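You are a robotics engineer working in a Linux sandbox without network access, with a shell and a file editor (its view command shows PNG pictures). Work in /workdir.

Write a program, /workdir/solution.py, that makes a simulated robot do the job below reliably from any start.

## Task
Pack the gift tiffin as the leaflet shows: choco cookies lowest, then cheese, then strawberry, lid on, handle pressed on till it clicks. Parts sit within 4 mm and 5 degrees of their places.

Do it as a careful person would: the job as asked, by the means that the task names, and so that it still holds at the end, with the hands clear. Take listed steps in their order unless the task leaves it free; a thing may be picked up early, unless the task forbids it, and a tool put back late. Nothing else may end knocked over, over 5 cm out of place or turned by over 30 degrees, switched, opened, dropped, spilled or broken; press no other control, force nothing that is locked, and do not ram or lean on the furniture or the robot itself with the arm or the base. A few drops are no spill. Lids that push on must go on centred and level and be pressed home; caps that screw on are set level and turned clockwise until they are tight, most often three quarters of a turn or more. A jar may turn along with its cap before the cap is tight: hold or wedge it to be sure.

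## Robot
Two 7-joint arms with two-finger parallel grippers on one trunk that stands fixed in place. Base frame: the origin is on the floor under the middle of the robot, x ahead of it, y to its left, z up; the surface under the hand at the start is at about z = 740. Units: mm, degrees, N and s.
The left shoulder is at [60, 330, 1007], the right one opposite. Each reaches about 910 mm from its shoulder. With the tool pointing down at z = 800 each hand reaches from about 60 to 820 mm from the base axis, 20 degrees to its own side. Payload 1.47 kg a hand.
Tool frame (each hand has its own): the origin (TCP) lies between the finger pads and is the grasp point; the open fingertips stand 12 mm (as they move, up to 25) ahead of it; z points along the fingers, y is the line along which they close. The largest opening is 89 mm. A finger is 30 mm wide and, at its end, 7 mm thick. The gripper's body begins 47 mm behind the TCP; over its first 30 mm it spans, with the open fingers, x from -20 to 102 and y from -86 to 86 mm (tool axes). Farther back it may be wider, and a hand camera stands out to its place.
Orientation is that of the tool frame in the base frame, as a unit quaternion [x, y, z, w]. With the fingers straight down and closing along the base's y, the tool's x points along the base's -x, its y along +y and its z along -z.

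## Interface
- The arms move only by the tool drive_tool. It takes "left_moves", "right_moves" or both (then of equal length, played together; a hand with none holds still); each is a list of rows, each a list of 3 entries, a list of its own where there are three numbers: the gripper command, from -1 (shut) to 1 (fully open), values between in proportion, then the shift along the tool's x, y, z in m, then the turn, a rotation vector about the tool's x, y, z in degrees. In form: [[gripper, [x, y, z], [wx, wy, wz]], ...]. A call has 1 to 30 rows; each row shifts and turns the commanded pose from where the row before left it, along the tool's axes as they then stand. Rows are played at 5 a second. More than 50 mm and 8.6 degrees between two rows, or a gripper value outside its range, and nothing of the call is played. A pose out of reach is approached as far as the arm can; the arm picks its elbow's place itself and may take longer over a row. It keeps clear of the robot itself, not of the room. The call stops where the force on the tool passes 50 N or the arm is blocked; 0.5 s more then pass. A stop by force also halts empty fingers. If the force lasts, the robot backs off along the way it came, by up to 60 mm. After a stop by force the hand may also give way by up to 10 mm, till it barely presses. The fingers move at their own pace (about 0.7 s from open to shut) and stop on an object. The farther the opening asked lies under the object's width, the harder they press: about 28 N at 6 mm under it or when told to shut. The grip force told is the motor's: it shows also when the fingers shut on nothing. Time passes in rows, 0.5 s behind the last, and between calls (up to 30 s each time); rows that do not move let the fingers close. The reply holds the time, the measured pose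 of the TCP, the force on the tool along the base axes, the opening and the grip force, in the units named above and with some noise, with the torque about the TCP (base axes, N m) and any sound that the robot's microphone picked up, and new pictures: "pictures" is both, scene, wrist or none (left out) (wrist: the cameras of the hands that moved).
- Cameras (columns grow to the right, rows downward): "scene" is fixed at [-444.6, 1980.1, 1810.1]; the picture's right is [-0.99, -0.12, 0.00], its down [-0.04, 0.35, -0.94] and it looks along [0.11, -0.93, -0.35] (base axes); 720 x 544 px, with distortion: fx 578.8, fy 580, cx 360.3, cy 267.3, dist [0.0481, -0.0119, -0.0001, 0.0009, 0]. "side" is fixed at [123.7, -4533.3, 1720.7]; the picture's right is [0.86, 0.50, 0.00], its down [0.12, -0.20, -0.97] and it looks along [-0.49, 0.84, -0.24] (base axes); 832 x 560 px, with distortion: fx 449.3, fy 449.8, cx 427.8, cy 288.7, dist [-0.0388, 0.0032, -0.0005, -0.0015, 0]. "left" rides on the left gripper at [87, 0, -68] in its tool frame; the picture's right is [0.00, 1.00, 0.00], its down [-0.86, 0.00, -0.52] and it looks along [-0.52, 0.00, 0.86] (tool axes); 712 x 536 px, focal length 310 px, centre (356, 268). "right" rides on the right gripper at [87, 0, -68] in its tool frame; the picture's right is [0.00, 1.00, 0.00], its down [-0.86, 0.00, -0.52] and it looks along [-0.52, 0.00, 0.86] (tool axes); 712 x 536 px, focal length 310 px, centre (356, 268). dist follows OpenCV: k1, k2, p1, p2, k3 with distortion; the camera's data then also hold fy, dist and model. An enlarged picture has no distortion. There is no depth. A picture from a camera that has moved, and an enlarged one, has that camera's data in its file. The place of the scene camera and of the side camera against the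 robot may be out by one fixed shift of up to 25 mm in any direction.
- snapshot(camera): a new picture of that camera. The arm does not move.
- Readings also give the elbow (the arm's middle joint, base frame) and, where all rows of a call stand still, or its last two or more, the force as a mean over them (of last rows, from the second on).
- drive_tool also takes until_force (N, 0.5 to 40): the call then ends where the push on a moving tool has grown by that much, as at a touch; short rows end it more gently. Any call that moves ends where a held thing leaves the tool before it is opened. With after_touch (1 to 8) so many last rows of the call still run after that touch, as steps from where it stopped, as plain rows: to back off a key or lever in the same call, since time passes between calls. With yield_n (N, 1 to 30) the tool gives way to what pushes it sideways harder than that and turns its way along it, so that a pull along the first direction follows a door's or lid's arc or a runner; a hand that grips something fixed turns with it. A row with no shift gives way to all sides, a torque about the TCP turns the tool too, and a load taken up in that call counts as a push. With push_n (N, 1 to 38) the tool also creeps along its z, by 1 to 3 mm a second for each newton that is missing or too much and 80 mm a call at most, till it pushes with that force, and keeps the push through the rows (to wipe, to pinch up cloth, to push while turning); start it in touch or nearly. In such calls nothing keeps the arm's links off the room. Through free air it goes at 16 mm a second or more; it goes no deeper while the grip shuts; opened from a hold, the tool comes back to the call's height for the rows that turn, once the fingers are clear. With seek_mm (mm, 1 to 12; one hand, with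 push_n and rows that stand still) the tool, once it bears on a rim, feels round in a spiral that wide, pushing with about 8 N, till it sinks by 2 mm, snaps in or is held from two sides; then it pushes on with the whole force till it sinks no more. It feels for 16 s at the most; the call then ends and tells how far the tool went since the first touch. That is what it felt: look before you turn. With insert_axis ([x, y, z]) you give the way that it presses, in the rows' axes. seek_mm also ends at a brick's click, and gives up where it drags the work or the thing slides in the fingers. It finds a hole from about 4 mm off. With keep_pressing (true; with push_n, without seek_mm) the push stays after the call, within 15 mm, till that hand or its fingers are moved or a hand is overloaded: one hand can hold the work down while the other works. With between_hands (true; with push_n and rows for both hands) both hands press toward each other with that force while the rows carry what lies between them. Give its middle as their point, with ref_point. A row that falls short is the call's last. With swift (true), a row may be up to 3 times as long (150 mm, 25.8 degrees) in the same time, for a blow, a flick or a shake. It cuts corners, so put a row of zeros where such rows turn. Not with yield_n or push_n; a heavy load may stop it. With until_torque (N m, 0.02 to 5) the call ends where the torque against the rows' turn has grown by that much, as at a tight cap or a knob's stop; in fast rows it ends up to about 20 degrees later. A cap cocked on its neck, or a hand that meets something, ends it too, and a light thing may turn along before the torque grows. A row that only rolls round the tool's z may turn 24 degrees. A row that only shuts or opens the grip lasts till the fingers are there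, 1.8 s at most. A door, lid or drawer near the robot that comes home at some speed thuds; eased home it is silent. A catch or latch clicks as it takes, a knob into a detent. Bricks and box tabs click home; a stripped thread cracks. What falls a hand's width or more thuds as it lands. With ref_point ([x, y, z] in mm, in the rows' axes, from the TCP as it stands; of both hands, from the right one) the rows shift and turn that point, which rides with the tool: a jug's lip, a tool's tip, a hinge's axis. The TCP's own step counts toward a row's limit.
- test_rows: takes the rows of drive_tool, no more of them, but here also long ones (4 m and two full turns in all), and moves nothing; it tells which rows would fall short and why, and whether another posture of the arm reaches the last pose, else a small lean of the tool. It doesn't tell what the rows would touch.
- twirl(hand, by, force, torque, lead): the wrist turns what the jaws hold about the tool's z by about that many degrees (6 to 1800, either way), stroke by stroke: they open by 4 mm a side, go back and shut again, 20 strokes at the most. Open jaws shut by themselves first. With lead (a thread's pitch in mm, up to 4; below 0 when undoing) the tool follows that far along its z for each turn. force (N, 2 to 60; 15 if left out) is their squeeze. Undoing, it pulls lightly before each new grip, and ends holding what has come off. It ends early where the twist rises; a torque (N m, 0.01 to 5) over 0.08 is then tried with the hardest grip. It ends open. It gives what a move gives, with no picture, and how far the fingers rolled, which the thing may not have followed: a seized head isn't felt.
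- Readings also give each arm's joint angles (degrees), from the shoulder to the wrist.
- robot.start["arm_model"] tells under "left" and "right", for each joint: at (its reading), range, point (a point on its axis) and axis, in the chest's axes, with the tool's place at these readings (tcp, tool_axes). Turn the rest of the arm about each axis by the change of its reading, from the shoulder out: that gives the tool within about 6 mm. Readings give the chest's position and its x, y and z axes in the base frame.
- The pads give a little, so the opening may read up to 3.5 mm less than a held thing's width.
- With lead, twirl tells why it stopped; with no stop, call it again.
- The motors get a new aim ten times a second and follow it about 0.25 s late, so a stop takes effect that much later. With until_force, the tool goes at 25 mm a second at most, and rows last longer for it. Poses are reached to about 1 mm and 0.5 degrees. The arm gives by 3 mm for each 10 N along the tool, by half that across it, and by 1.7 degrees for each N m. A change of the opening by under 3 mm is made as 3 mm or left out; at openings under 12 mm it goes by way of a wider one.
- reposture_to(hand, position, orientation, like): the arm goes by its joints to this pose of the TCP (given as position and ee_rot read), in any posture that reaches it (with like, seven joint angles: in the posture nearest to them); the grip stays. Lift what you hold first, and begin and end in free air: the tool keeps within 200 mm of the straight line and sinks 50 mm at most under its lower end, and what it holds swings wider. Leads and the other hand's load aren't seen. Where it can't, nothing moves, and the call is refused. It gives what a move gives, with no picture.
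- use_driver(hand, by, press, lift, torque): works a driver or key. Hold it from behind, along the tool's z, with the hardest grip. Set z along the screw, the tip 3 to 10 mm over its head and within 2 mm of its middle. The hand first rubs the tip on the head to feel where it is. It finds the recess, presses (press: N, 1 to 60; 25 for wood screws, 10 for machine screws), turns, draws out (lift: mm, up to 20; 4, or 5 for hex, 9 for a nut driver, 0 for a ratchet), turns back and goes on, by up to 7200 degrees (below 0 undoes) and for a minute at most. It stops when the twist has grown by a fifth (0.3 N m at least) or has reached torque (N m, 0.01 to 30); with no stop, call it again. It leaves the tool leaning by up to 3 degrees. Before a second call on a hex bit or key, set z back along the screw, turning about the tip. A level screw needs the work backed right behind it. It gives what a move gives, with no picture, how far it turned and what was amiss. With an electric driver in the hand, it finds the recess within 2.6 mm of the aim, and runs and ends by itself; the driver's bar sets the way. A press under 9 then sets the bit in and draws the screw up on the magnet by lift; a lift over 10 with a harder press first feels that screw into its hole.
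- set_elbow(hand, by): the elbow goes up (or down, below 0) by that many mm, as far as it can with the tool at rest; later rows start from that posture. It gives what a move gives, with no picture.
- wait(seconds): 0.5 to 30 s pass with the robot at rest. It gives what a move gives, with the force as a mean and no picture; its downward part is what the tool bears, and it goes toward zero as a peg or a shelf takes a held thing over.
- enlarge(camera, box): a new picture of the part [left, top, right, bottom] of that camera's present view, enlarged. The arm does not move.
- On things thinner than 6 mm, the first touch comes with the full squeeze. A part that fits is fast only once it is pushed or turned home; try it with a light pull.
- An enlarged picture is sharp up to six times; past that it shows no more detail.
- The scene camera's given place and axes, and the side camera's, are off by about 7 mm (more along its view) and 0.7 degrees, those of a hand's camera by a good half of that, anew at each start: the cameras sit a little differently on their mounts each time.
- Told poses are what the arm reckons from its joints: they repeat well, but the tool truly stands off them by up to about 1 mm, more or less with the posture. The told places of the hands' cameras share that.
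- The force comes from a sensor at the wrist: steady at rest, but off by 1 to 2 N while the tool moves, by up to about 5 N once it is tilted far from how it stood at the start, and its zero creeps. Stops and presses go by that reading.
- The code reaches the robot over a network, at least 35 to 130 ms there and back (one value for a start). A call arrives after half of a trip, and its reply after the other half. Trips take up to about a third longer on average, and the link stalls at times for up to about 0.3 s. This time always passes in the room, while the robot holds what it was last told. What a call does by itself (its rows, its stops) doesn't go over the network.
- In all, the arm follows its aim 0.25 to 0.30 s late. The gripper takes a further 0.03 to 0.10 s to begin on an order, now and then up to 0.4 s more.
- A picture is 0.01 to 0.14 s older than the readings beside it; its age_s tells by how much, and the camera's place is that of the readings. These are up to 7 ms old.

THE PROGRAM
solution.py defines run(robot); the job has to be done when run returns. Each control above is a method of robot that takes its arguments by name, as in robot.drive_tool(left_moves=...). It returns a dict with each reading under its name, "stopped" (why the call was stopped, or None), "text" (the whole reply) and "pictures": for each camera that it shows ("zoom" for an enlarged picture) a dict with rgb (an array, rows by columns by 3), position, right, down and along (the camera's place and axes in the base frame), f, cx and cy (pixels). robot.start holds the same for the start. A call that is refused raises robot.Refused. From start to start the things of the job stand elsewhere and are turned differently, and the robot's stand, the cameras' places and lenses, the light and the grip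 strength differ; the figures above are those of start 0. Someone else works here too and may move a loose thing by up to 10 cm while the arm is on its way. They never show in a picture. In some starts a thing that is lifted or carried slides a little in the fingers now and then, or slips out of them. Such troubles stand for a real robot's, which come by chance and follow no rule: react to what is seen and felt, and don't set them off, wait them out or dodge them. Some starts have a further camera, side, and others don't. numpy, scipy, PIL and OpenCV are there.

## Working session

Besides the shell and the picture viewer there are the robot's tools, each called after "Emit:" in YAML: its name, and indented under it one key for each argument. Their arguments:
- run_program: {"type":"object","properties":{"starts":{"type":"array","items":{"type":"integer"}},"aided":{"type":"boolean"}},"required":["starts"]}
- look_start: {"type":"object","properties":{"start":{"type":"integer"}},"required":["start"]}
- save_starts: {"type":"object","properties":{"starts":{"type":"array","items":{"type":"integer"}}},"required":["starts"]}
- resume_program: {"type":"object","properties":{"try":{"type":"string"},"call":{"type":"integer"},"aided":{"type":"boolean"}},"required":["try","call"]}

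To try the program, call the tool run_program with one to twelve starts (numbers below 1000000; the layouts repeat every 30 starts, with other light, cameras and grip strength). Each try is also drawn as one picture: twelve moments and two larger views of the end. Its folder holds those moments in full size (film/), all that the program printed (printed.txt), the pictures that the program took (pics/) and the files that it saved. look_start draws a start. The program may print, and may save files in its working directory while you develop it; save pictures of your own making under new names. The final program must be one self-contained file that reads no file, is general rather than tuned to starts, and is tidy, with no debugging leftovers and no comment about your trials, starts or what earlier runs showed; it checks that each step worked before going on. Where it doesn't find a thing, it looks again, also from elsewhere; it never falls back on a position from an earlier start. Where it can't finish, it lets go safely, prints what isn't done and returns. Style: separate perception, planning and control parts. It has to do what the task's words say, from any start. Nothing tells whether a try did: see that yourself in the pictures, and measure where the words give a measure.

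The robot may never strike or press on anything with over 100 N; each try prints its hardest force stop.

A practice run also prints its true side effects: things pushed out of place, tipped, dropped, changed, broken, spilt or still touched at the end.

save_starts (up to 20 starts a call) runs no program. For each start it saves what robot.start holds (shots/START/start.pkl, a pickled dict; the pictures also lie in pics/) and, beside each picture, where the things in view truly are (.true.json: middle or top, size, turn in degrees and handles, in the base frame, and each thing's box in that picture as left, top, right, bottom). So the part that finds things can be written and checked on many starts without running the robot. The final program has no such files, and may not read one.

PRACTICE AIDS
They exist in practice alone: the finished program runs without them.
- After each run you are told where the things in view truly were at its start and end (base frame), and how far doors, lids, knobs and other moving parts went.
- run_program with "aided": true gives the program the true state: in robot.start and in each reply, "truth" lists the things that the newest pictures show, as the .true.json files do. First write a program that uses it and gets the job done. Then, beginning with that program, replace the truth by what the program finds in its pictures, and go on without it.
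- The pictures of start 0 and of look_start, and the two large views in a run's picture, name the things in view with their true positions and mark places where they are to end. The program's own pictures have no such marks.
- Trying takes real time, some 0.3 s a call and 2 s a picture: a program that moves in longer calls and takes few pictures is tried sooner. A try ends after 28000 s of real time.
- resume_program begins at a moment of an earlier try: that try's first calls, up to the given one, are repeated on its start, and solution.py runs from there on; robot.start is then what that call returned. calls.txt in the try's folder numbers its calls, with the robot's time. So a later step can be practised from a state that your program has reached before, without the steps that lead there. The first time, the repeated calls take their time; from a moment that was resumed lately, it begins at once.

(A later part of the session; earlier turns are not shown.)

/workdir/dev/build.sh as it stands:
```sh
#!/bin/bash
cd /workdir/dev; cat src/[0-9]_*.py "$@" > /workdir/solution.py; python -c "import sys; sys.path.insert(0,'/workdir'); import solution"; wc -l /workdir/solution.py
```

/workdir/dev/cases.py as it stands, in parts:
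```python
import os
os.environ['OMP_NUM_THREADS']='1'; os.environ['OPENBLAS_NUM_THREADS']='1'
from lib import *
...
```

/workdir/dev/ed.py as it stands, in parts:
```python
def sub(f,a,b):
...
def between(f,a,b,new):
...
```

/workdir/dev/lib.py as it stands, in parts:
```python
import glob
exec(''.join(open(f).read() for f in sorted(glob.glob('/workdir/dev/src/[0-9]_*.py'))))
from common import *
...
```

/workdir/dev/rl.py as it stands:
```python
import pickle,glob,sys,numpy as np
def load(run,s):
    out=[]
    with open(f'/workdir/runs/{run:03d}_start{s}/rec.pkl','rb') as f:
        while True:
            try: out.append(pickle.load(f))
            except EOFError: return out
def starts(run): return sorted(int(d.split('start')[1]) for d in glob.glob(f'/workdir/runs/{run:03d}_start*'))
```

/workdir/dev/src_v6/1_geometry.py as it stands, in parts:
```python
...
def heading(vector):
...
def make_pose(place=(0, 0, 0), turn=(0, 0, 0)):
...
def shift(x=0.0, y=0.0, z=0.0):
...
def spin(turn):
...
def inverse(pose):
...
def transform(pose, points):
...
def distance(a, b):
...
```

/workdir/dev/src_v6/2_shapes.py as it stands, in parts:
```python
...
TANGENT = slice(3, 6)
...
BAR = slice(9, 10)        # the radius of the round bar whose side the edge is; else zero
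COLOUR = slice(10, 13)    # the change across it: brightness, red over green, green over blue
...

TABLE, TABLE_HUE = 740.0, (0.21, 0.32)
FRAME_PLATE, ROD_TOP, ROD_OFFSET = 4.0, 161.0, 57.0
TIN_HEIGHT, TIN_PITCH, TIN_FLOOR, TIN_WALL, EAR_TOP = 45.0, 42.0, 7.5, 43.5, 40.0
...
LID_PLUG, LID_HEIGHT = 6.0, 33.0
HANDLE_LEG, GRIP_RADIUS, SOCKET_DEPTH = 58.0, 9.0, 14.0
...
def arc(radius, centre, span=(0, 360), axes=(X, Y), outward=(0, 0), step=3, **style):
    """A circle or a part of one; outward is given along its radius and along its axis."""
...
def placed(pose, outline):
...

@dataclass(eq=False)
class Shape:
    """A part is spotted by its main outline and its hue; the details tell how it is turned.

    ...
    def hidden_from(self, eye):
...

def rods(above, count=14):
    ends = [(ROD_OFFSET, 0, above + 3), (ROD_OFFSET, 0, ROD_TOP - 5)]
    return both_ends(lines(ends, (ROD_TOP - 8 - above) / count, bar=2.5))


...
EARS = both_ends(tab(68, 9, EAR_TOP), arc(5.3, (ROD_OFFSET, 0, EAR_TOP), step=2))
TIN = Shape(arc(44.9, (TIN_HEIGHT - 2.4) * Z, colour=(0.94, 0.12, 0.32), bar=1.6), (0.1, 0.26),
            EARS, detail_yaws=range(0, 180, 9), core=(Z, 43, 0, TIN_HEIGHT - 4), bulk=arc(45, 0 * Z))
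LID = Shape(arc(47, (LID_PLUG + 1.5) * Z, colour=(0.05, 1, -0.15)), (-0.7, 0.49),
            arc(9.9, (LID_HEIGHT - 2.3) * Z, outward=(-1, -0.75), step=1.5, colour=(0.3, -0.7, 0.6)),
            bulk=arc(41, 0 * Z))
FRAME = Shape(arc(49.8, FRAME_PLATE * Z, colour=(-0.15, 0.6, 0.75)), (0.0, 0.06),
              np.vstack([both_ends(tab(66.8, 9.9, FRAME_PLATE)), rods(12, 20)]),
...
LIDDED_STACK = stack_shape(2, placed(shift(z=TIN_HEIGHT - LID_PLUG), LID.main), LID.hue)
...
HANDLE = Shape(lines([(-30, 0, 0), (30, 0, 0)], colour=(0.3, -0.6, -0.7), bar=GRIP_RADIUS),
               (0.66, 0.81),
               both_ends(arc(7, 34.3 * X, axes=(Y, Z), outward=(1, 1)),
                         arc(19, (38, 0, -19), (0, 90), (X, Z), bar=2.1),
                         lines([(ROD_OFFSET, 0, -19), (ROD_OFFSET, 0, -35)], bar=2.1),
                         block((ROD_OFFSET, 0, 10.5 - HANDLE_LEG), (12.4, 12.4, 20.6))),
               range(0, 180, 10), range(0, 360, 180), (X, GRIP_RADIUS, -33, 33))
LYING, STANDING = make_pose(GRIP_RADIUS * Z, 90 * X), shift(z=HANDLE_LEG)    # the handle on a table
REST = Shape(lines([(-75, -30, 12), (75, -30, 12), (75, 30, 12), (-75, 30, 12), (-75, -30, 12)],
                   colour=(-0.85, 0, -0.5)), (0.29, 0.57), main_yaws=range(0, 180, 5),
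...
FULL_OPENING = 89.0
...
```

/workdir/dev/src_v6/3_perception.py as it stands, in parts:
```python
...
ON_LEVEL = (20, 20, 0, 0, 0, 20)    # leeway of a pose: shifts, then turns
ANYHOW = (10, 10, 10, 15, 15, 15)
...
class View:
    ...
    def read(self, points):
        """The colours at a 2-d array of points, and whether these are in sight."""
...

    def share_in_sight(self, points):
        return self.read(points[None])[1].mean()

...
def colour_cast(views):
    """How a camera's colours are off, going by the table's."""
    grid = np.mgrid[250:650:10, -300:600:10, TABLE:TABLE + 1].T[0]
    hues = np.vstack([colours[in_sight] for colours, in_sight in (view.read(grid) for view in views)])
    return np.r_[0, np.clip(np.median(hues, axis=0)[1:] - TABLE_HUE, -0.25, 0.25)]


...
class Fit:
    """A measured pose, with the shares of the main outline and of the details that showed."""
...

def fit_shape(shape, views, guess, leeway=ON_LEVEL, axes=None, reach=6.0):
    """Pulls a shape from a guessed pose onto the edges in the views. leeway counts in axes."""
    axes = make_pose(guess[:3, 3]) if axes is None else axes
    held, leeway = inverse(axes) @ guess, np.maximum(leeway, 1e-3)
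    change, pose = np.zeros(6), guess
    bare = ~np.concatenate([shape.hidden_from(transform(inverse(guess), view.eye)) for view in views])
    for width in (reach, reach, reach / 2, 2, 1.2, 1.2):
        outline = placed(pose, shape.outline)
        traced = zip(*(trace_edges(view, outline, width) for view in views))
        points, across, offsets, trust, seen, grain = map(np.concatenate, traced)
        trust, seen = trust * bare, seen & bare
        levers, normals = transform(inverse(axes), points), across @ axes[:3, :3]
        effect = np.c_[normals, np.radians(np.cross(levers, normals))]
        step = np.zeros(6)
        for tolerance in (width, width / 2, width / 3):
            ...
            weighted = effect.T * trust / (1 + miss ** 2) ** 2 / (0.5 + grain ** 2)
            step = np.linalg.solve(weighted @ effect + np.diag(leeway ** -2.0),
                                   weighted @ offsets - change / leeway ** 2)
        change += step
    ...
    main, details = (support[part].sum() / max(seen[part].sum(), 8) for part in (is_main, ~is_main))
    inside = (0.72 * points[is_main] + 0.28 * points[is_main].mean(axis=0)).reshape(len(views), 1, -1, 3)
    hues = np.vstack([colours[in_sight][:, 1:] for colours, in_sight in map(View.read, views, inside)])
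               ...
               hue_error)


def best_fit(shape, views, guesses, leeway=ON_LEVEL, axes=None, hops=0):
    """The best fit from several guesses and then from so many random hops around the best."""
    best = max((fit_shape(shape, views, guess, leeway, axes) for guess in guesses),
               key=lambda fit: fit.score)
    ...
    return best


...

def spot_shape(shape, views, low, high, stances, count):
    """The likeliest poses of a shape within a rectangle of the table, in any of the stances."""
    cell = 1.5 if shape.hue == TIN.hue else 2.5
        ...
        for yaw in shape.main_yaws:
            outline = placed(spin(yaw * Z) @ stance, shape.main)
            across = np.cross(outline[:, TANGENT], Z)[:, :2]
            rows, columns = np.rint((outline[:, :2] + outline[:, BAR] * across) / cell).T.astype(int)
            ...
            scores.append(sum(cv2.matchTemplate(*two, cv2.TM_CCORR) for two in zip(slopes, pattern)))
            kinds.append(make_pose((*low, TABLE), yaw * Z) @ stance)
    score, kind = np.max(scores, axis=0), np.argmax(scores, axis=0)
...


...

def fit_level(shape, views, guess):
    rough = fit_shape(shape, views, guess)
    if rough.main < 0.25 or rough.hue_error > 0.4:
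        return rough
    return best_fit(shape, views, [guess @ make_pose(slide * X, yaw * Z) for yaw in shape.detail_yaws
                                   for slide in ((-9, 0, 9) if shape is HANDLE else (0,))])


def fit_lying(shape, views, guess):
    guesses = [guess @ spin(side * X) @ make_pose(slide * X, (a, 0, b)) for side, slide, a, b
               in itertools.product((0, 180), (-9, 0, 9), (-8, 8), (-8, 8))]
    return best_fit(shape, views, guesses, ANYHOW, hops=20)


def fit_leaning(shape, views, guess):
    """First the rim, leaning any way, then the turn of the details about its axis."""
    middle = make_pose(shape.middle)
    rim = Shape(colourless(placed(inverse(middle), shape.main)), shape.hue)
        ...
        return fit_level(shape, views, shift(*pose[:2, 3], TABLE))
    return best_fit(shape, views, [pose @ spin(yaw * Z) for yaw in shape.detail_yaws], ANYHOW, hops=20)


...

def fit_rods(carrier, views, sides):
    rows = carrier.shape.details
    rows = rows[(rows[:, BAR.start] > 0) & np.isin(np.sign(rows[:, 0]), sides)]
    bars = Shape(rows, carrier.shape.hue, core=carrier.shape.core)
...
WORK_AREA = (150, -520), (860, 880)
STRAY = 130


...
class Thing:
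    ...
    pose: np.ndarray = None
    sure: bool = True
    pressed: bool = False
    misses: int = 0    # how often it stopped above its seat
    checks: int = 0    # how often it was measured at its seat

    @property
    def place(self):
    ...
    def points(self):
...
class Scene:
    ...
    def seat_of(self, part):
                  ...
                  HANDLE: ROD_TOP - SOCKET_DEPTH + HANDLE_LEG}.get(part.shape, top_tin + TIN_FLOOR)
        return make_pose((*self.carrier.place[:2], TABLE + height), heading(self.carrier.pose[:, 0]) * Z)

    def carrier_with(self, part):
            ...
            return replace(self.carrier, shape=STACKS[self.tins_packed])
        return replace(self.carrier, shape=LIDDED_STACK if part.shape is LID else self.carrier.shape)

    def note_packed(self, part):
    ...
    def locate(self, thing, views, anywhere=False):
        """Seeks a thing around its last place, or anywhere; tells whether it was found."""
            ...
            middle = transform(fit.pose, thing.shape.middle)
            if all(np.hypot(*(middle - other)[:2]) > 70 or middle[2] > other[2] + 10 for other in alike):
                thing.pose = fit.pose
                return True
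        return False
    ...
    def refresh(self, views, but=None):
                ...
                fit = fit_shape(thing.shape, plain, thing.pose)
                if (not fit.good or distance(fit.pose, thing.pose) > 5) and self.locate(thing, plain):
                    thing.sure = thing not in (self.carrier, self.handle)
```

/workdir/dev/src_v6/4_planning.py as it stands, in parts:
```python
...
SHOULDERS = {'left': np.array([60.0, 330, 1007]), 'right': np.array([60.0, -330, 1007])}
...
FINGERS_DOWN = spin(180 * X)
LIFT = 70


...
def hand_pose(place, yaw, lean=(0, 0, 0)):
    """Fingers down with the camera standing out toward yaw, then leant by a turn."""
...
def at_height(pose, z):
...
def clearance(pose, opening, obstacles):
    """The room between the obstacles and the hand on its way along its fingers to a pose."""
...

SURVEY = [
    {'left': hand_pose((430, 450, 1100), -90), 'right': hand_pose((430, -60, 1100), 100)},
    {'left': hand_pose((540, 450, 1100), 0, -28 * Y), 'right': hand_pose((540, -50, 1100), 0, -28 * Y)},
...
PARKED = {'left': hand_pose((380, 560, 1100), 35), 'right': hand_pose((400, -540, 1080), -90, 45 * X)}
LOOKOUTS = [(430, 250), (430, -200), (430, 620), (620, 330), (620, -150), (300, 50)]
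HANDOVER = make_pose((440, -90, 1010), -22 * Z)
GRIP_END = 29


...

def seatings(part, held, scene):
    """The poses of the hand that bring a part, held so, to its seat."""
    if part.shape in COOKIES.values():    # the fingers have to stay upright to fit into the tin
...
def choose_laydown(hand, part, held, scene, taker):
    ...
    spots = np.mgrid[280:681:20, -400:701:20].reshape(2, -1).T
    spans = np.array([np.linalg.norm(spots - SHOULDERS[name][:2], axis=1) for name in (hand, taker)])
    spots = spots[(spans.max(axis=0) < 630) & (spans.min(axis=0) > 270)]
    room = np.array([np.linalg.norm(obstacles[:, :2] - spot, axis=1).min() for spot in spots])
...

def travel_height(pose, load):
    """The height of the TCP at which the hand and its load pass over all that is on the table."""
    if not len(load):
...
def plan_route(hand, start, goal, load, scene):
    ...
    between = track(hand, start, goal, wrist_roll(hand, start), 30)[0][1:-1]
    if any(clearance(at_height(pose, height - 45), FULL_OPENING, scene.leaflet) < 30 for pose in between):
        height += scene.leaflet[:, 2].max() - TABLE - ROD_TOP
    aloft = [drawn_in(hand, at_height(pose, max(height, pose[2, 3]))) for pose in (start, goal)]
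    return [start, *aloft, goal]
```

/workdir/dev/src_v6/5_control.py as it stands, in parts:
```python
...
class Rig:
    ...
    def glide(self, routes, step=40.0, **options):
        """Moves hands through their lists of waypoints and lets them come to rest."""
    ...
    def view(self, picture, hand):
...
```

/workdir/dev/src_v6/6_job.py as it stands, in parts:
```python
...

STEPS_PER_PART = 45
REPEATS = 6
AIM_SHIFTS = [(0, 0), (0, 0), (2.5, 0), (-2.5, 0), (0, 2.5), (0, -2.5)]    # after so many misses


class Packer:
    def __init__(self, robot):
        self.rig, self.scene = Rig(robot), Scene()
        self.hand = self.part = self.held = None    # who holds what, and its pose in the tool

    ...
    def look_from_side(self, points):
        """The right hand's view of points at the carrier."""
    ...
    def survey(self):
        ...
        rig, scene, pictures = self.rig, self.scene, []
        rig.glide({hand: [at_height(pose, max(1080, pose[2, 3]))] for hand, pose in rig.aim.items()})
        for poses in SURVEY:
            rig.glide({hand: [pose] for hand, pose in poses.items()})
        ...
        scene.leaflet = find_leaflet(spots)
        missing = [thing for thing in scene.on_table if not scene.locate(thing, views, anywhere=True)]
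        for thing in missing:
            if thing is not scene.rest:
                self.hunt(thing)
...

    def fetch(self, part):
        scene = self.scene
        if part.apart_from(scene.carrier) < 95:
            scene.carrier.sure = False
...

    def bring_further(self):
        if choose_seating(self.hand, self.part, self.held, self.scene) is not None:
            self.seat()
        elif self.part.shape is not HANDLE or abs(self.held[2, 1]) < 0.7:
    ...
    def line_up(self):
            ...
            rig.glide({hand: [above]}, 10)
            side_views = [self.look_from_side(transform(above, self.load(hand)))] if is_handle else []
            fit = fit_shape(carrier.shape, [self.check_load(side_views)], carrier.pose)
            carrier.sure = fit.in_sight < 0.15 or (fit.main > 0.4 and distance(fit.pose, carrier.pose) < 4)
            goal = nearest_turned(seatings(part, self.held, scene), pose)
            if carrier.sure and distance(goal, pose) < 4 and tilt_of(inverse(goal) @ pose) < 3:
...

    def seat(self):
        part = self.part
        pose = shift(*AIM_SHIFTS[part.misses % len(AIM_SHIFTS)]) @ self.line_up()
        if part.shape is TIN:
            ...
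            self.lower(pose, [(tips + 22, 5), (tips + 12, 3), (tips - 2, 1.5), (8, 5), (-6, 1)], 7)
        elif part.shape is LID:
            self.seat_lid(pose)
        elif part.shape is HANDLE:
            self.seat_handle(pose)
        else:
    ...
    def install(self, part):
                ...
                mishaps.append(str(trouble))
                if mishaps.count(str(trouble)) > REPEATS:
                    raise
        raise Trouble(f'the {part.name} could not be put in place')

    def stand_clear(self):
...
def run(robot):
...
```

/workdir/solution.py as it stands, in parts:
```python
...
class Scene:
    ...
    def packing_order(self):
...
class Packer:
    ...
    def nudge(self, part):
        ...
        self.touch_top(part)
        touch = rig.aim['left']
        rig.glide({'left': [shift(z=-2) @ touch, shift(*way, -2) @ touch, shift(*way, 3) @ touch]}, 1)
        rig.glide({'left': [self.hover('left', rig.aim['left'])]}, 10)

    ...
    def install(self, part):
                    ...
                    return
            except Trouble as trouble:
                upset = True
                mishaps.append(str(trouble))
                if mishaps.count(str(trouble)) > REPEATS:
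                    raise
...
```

```bash
cd /workdir/dev; cat > t1.py <<'E'
from ed import *
# ---- shapes
sub('2','''TABLE, TABLE_HUE = 740.0, (0.21, 0.32)
''','''# Heights count from a part's underside. A hue is (red over green, green over blue).
TABLE, TABLE_HUE = 740.0, (0.21, 0.32)
''')
sub('2','''            EARS, detail_yaws=range(0, 180, 9), core=(Z, 43, 0, TIN_HEIGHT - 4), bulk=arc(45, 0 * Z))
''','''            EARS, detail_yaws=range(0, 180, 9), core=(Z, 43, 0, TIN_HEIGHT - 4),
            bulk=arc(45, 0 * Z))
''')
sub('2','''            arc(9.9, (LID_HEIGHT - 2.3) * Z, outward=(-1, -0.75), step=1.5, colour=(0.3, -0.7, 0.6)),
''','''            arc(9.9, (LID_HEIGHT - 2.3) * Z, outward=(-1, -0.75), step=1.5,
                colour=(0.3, -0.7, 0.6)),
''')
sub('2','''LYING, STANDING = make_pose(GRIP_RADIUS * Z, 90 * X), shift(z=HANDLE_LEG)    # the handle on a table
''','''LYING, STANDING = make_pose(GRIP_RADIUS * Z, 90 * X), shift(z=HANDLE_LEG)    # of the handle
''')
sub('2','''def rods(above, count=14):
''','''def rods(above, count=14):
    """The frame's two rods, as far as they show above a height."""
''')
# ---- perception
sub('3','''    hues = np.vstack([colours[in_sight] for colours, in_sight in (view.read(grid) for view in views)])
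    return np.r_[0, np.clip(np.median(hues, axis=0)[1:] - TABLE_HUE, -0.25, 0.25)]
''','''    hues = np.vstack([view.hues(grid) for view in views])
    return np.r_[0, np.clip(np.median(hues, axis=0) - TABLE_HUE, -0.25, 0.25)]
''')
sub('3','''    grid = np.mgrid[250:650:10, -300:600:10, TABLE:TABLE + 1].T[0]
''','''    grid = np.mgrid[250:650:10, -300:600:10, TABLE:TABLE + 1].reshape(3, -1).T
''')
sub('3','''    def share_in_sight(self, points):
''','''    def hues(self, points):
        """The hues at those of the points that are in sight."""
        colours, in_sight = self.read(points[None])
        return colours[in_sight][:, 1:]

    def share_in_sight(self, points):
''')
sub('3','''def fit_shape(shape, views, guess, leeway=ON_LEVEL, axes=None, reach=6.0):
''','''def hue_error(shape, views, rims):
    """How far the hue just inside a shape's main outline, given for each view, is off its own."""
    inside = 0.72 * rims + 0.28 * rims.mean(axis=(0, 1))
    hues = np.vstack([view.hues(points) for view, points in zip(views, inside)])
    return np.linalg.norm(np.median(hues, axis=0) - shape.hue) if len(hues) else np.inf


def fit_shape(shape, views, guess, leeway=ON_LEVEL, axes=None, reach=6.0):
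''')
sub('3','''    bare = ~np.concatenate([shape.hidden_from(transform(inverse(guess), view.eye)) for view in views])
''','''    eyes = [transform(inverse(guess), view.eye) for view in views]
    bare = ~np.concatenate([shape.hidden_from(eye) for eye in eyes])
''')
between('3','''    inside = (0.72 * points[is_main]''','''

def best_fit''','''    rims = points[is_main].reshape(len(views), -1, 3)
    return Fit(pose, main, details if seen[~is_main].sum() >= 8 else main, seen[is_main].mean(),
               hue_error(shape, views, rims))
''')
sub('3','''def spot_shape(shape, views, low, high, stances, count):
''','''def edge_pattern(outline, half, cell):
    """The edge map that an outline would make, so many cells to each side of its origin."""
    across = np.cross(outline[:, TANGENT], Z)[:, :2]
    rows, columns = np.rint((outline[:, :2] + outline[:, BAR] * across) / cell).T.astype(int)
    pattern = np.zeros((2, 2 * half + 1, 2 * half + 1, 3), np.float32)
    pattern[:, half + rows, half + columns] = across.T[..., None] * outline[:, COLOUR]
    return pattern


def spot_shape(shape, views, low, high, stances, count):
''')
between('3','''            outline = placed(spin(yaw * Z) @ stance, shape.main)
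''','''            kinds.append(''','''            pattern = edge_pattern(placed(spin(yaw * Z) @ stance, shape.main), half, cell)
            scores.append(sum(cv2.matchTemplate(seen, sought, cv2.TM_CCORR)
                              for seen, sought in zip(slopes, pattern)))
''')
sub('3','''def fit_level(shape, views, guess):
''','''def fit_level(shape, views, guess):
    """Fits a shape that stands on the table."""
''')
sub('3','''    return best_fit(shape, views, [guess @ make_pose(slide * X, yaw * Z) for yaw in shape.detail_yaws
                                   for slide in ((-9, 0, 9) if shape is HANDLE else (0,))])
''','''    slides = (-9, 0, 9) if shape is HANDLE else (0,)
    return best_fit(shape, views, [guess @ make_pose(slide * X, yaw * Z)
                                   for yaw, slide in itertools.product(shape.detail_yaws, slides)])
''')
sub('3','''def fit_lying(shape, views, guess):
''','''def fit_lying(shape, views, guess):
    """Fits a handle that lies on either of its sides."""
''')
sub('3','''    """First the rim, leaning any way, then the turn of the details about its axis."""
''','''    """Fits first the rim, leaning any way, then the turn of the details about its axis."""
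''')
sub('3','''    return best_fit(shape, views, [pose @ spin(yaw * Z) for yaw in shape.detail_yaws], ANYHOW, hops=20)
''','''    guesses = [pose @ spin(yaw * Z) for yaw in shape.detail_yaws]
    return best_fit(shape, views, guesses, ANYHOW, hops=20)
''')
sub('3','''def fit_rods(carrier, views, sides):
''','''def fit_rods(carrier, views, sides):
    """The carrier's fit by the rods at these of its sides (1, -1) alone."""
''')
sub('3','''STRAY = 130
''','''STRAY = 130    # how far around its last place a thing is sought first
''')
sub('3','''    sure: bool = True
    pressed: bool = False
    misses: int = 0    # how often it stopped above its seat
    checks: int = 0    # how often it was measured at its seat
''','''    sure: bool = True        # whether it has been seen since it was last touched
    pressed: bool = False    # whether it has been pressed home
    misses: int = 0          # how often it stopped above its seat
    checks: int = 0          # how often it was measured at its seat
''')
sub('3','''        return make_pose((*self.carrier.place[:2], TABLE + height), heading(self.carrier.pose[:, 0]) * Z)
''','''        yaw = heading(self.carrier.pose[:, 0])
        return make_pose((*self.carrier.place[:2], TABLE + height), yaw * Z)
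''')
sub('3','''        return replace(self.carrier, shape=LIDDED_STACK if part.shape is LID else self.carrier.shape)
''','''        if part.shape is LID:
            return replace(self.carrier, shape=LIDDED_STACK)
        return replace(self.carrier)
''')
sub('3','''            if all(np.hypot(*(middle - other)[:2]) > 70 or middle[2] > other[2] + 10 for other in alike):
''','''            if all(np.hypot(*(middle - other)[:2]) > 70 or middle[2] > other[2] + 10
                   for other in alike):
''')
sub('3','''                if (not fit.good or distance(fit.pose, thing.pose) > 5) and self.locate(thing, plain):
''','''                gone = not fit.good or distance(fit.pose, thing.pose) > 5
                if gone and self.locate(thing, plain):
''')
# ---- planning
between('4','''SURVEY = [
''','''LOOKOUTS =''','''# ---- Where to look from ---------------------------------------------------------------

SURVEY = [
    {'left': hand_pose((430, 450, 1100), -90),
     'right': hand_pose((430, -60, 1100), 100)},
    {'left': hand_pose((540, 450, 1100), 0, -28 * Y),
     'right': hand_pose((540, -50, 1100), 0, -28 * Y)},
    {'left': hand_pose((430, 400, 1100), 90),
     'right': hand_pose((430, -170, 1100), -90)},
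    {'left': hand_pose((480, 380, 1070), 0, -30 * X),
     'right': hand_pose((480, -230, 1070), 0, 30 * X)},
    {'left': hand_pose((400, 330, 1080), 0),
     'right': hand_pose((400, -150, 1080), 0)}]
PARKED = {'left': hand_pose((380, 560, 1100), 35),
          'right': hand_pose((400, -540, 1080), -90, 45 * X)}
''')
sub('4','''HANDOVER = make_pose((440, -90, 1010), -22 * Z)
GRIP_END = 29
''','')
sub('4','''LIFT = 70
''','''LIFT = 70        # how far a part is raised straight up from where it stood
GRIP_END = 29    # how far off its middle the handle is taken to be handed over
HANDOVER = make_pose((440, -90, 1010), -22 * Z)
''')
sub('4','''@dataclass
class Grip:
''','''# ---- Grasps ---------------------------------------------------------------------------

@dataclass
class Grip:
''')
sub('4','''def seatings(part, held, scene):
''','''# ---- Where to bring a part ------------------------------------------------------------

def seatings(part, held, scene):
''')
sub('4','''def travel_height(pose, load):
''','''# ---- Routes ---------------------------------------------------------------------------

def travel_height(pose, load):
''')
sub('4','''    spans = np.array([np.linalg.norm(spots - SHOULDERS[name][:2], axis=1) for name in (hand, taker)])
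''','''    spans = cdist([SHOULDERS[hand][:2], SHOULDERS[taker][:2]], spots)
''')
sub('4','''    if any(clearance(at_height(pose, height - 45), FULL_OPENING, scene.leaflet) < 30 for pose in between):
''','''    if any(clearance(at_height(pose, height - 45), FULL_OPENING, scene.leaflet) < 30
           for pose in between):
''')
# ---- job
sub('6','''STEPS_PER_PART = 45
REPEATS = 6
''','''STEPS_PER_PART = 45
REPEATS = 6    # how often the same mishap is put up with
''')
sub('6','''class Packer:
''','''class Packer:
    """Does the job step by step, and looks or feels after each whether it has worked."""

''')
sub('6','''        rig.glide({hand: [at_height(pose, max(1080, pose[2, 3]))] for hand, pose in rig.aim.items()})
''','''        rig.glide({hand: [at_height(aim, max(1080, aim[2, 3]))] for hand, aim in rig.aim.items()})
''')
sub('6','''        missing = [thing for thing in scene.on_table if not scene.locate(thing, views, anywhere=True)]
''','''        missing = [thing for thing in scene.on_table
                   if not scene.locate(thing, views, anywhere=True)]
''')
sub('6','''            side_views = [self.look_from_side(transform(above, self.load(hand)))] if is_handle else []
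''','''            load = transform(above, self.load(hand))
            side_views = [self.look_from_side(load)] if is_handle else []
''')
sub('6','''            carrier.sure = fit.in_sight < 0.15 or (fit.main > 0.4 and distance(fit.pose, carrier.pose) < 4)
''','''            unmoved = fit.main > 0.4 and distance(fit.pose, carrier.pose) < 4
            carrier.sure = unmoved or fit.in_sight < 0.15
''')
sub('6','''    def fetch(self, part):
''','''    def fetch(self, part):
        """Takes a part up with the hand that suits it best."""
''')
sub('6','''    def bring_further(self):
''','''    def bring_further(self):
        """Seats the held part if it can be seated as held; else passes it on."""
''')
sub('6','''    def seat(self):
''','''    def seat(self):
        """Puts the held part in its seat on the carrier and lets go of it."""
''')
sub('6','''                if mishaps.count(str(trouble)) > REPEATS:
                    raise
''','''                if mishaps.count(str(trouble)) > REPEATS:
                    raise
                print(f'Trying again with the {part.name}: {trouble}')
''')
E
python t1.py; awk 'length>100{print FILENAME":"FNR": "length}' src/*.py; grep -h "TROUBLE" /workdir/runs/02[5-8]_*/log.txt | cut -d' ' -f4- | sed 's/[0-9]\+/N/g' | sort | uniq -c | sort -rn | cut -c1-260
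cat > regress.py <<'E'
"""regress.py RUN [starts]: replays recorded runs through solution sources and compares the calls."""
import sys, glob, os, io, contextlib
os.environ['OMP_NUM_THREADS']='1'; os.environ['OPENBLAS_NUM_THREADS']='1'
RUN = int(sys.argv[1])
exec(''.join(open(f).read() for f in sorted(glob.glob('/workdir/dev/src/[0-9]_*.py'))))
from rl import load, starts
def flat(x):
    if isinstance(x,dict): return [v for k in sorted(x) for v in flat(x[k])]
    if isinstance(x,(list,tuple)): return [v for y in x for v in flat(y)]
    return [] if isinstance(x,str) else [float(x)]
class Fake:
    class Refused(Exception): pass
    def __init__(s,R): s.R,s.n,s.start,s.worst=R,0,R[0][2],0
    def __getattr__(s,name):
        def call(**k):
            s.n+=1; n,a,r=s.R[s.n]
            if n!=name or len(flat(a))!=len(flat(k)): raise SystemExit(f'diverged at {s.n} {n} {name}')
            s.worst=max([s.worst,*np.abs(np.subtract(flat(a),flat(k)))])
            if isinstance(r,str): raise s.Refused(r)
            return r
        return call
def one(s):
    cv2.setNumThreads(1); F=Fake(load(RUN,s)); o=io.StringIO(); e=''
    try:
        with contextlib.redirect_stdout(o): run(F)
    except SystemExit as x: e=str(x)
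    return f'{s}: {F.n}/{len(F.R)-1} worst {F.worst:.4f} {e} {o.getvalue().splitlines()[-1][:20] if o.getvalue() else ""}'
from multiprocessing import Pool
with Pool(2,maxtasksperchild=1) as p: print(*p.map(one,list(map(int,sys.argv[2:])) or starts(RUN),1),sep='\n')
E
time python regress.py 28
```

```text
src/6_job.py:352: 102
      7 the robot refused a call: it found no way there; nothing moved
      5 the tin had moved
      4 the spot for the tin was not free
      4 stopped in row N (left hand): the held thing left the tool; the commanded pose is now the measured one
      3 the handle stopped N mm above the seat
      3 stopped in row N (right hand): the held thing left the tool; the commanded pose is now the measured one
      1 the tin stopped N mm above the seat
      1 the tin could not be seated as held
      1 the lid had moved
      1 the choco cookies had moved
90: 255/255 worst 0.0000  The tiffin is packed
108: 295/295 worst 0.0000  The tiffin is packed
109: 275/275 worst 0.0000  The tiffin is packed
110: 249/249 worst 0.0000  The tiffin is packed
111: 309/309 worst 0.0000  The tiffin is packed
112: 300/300 worst 0.0000  The tiffin is packed
113: 252/252 worst 0.0000  The tiffin is packed
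114: 280/280 worst 0.0000  The tiffin is packed
115: 252/252 worst 0.0000  The tiffin is packed
116: 288/288 worst 0.0000  The tiffin is packed
117: 267/267 worst 0.0000  The tiffin is packed
118: 273/273 worst 0.0000  The tiffin is packed
real	3m56.232s
user	7m28.821s
sys	0m5.858s
```

```bash
cd /workdir/dev; cat > t2.py <<'E'
from ed import *
sub('6','''        touch = rig.aim['left']
        rig.glide({'left': [shift(z=-2) @ touch, shift(*way, -2) @ touch, shift(*way, 3) @ touch]}, 1)
''','''        stroke = [shift(z=-2), shift(*way, -2), shift(*way, 3)]
        rig.glide({'left': [step @ rig.aim['left'] for step in stroke]}, 1)
''')
sub('6','''        except Trouble as trouble:
            left_over = ', '.join(part.name for part in scene.packing_order()[packed:])
            print(f'Not packed: {left_over}. Stopped as {trouble}.')
''','''        except Exception as trouble:    # whatever it was, the hands still have to let go
            left_over = ', '.join(part.name for part in scene.packing_order()[packed:])
            print(f'Not packed: {left_over}. Reason: {trouble}')
''')
E
python t2.py; awk 'length>100{print FILENAME":"FNR": "length}' src/*.py; ./build.sh; grep -n "truth\|open(\|pickle\|imwrite" /workdir/solution.py; grep -n -B3 '^# =====' /workdir/solution.py | grep -v '^--' | head -60 | cut -c1-60; tail -c 200 /workdir/solution.py
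```

```text
1800 /workdir/solution.py
20-    """A step did not work out."""
21-
22-
23:# =======================================================
24-# Geometry
25:# =======================================================
83-    return np.degrees(np.arccos(np.clip(pose[2, 2], -1, 1
84-
85-
86:# =======================================================
87-# Shapes of the parts and of the hand
88:# =======================================================
270-                       [(74, -14, -102), (114, 14, -66)]
271-
272-
273:# ======================================================
274-# Perception
275:# ======================================================
825-                    thing.sure = thing not in (self.carr
826-
827-
828:# ======================================================
829-# Planning
830:# ======================================================
1203-    return [start, *aloft, goal]
1204-
1205-
1206:# =====================================================
1207-# Control
1208:# =====================================================
1352-        return self.view(picture, hand)
1353-
1354-
1355:# =====================================================
1356-# The job
1357:# =====================================================
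 ', '.join(part.name for part in scene.packing_order()[packed:])
            print(f'Not packed: {left_over}. Reason: {trouble}')
        self.stand_clear()


def run(robot):
    Packer(robot).pack()
```

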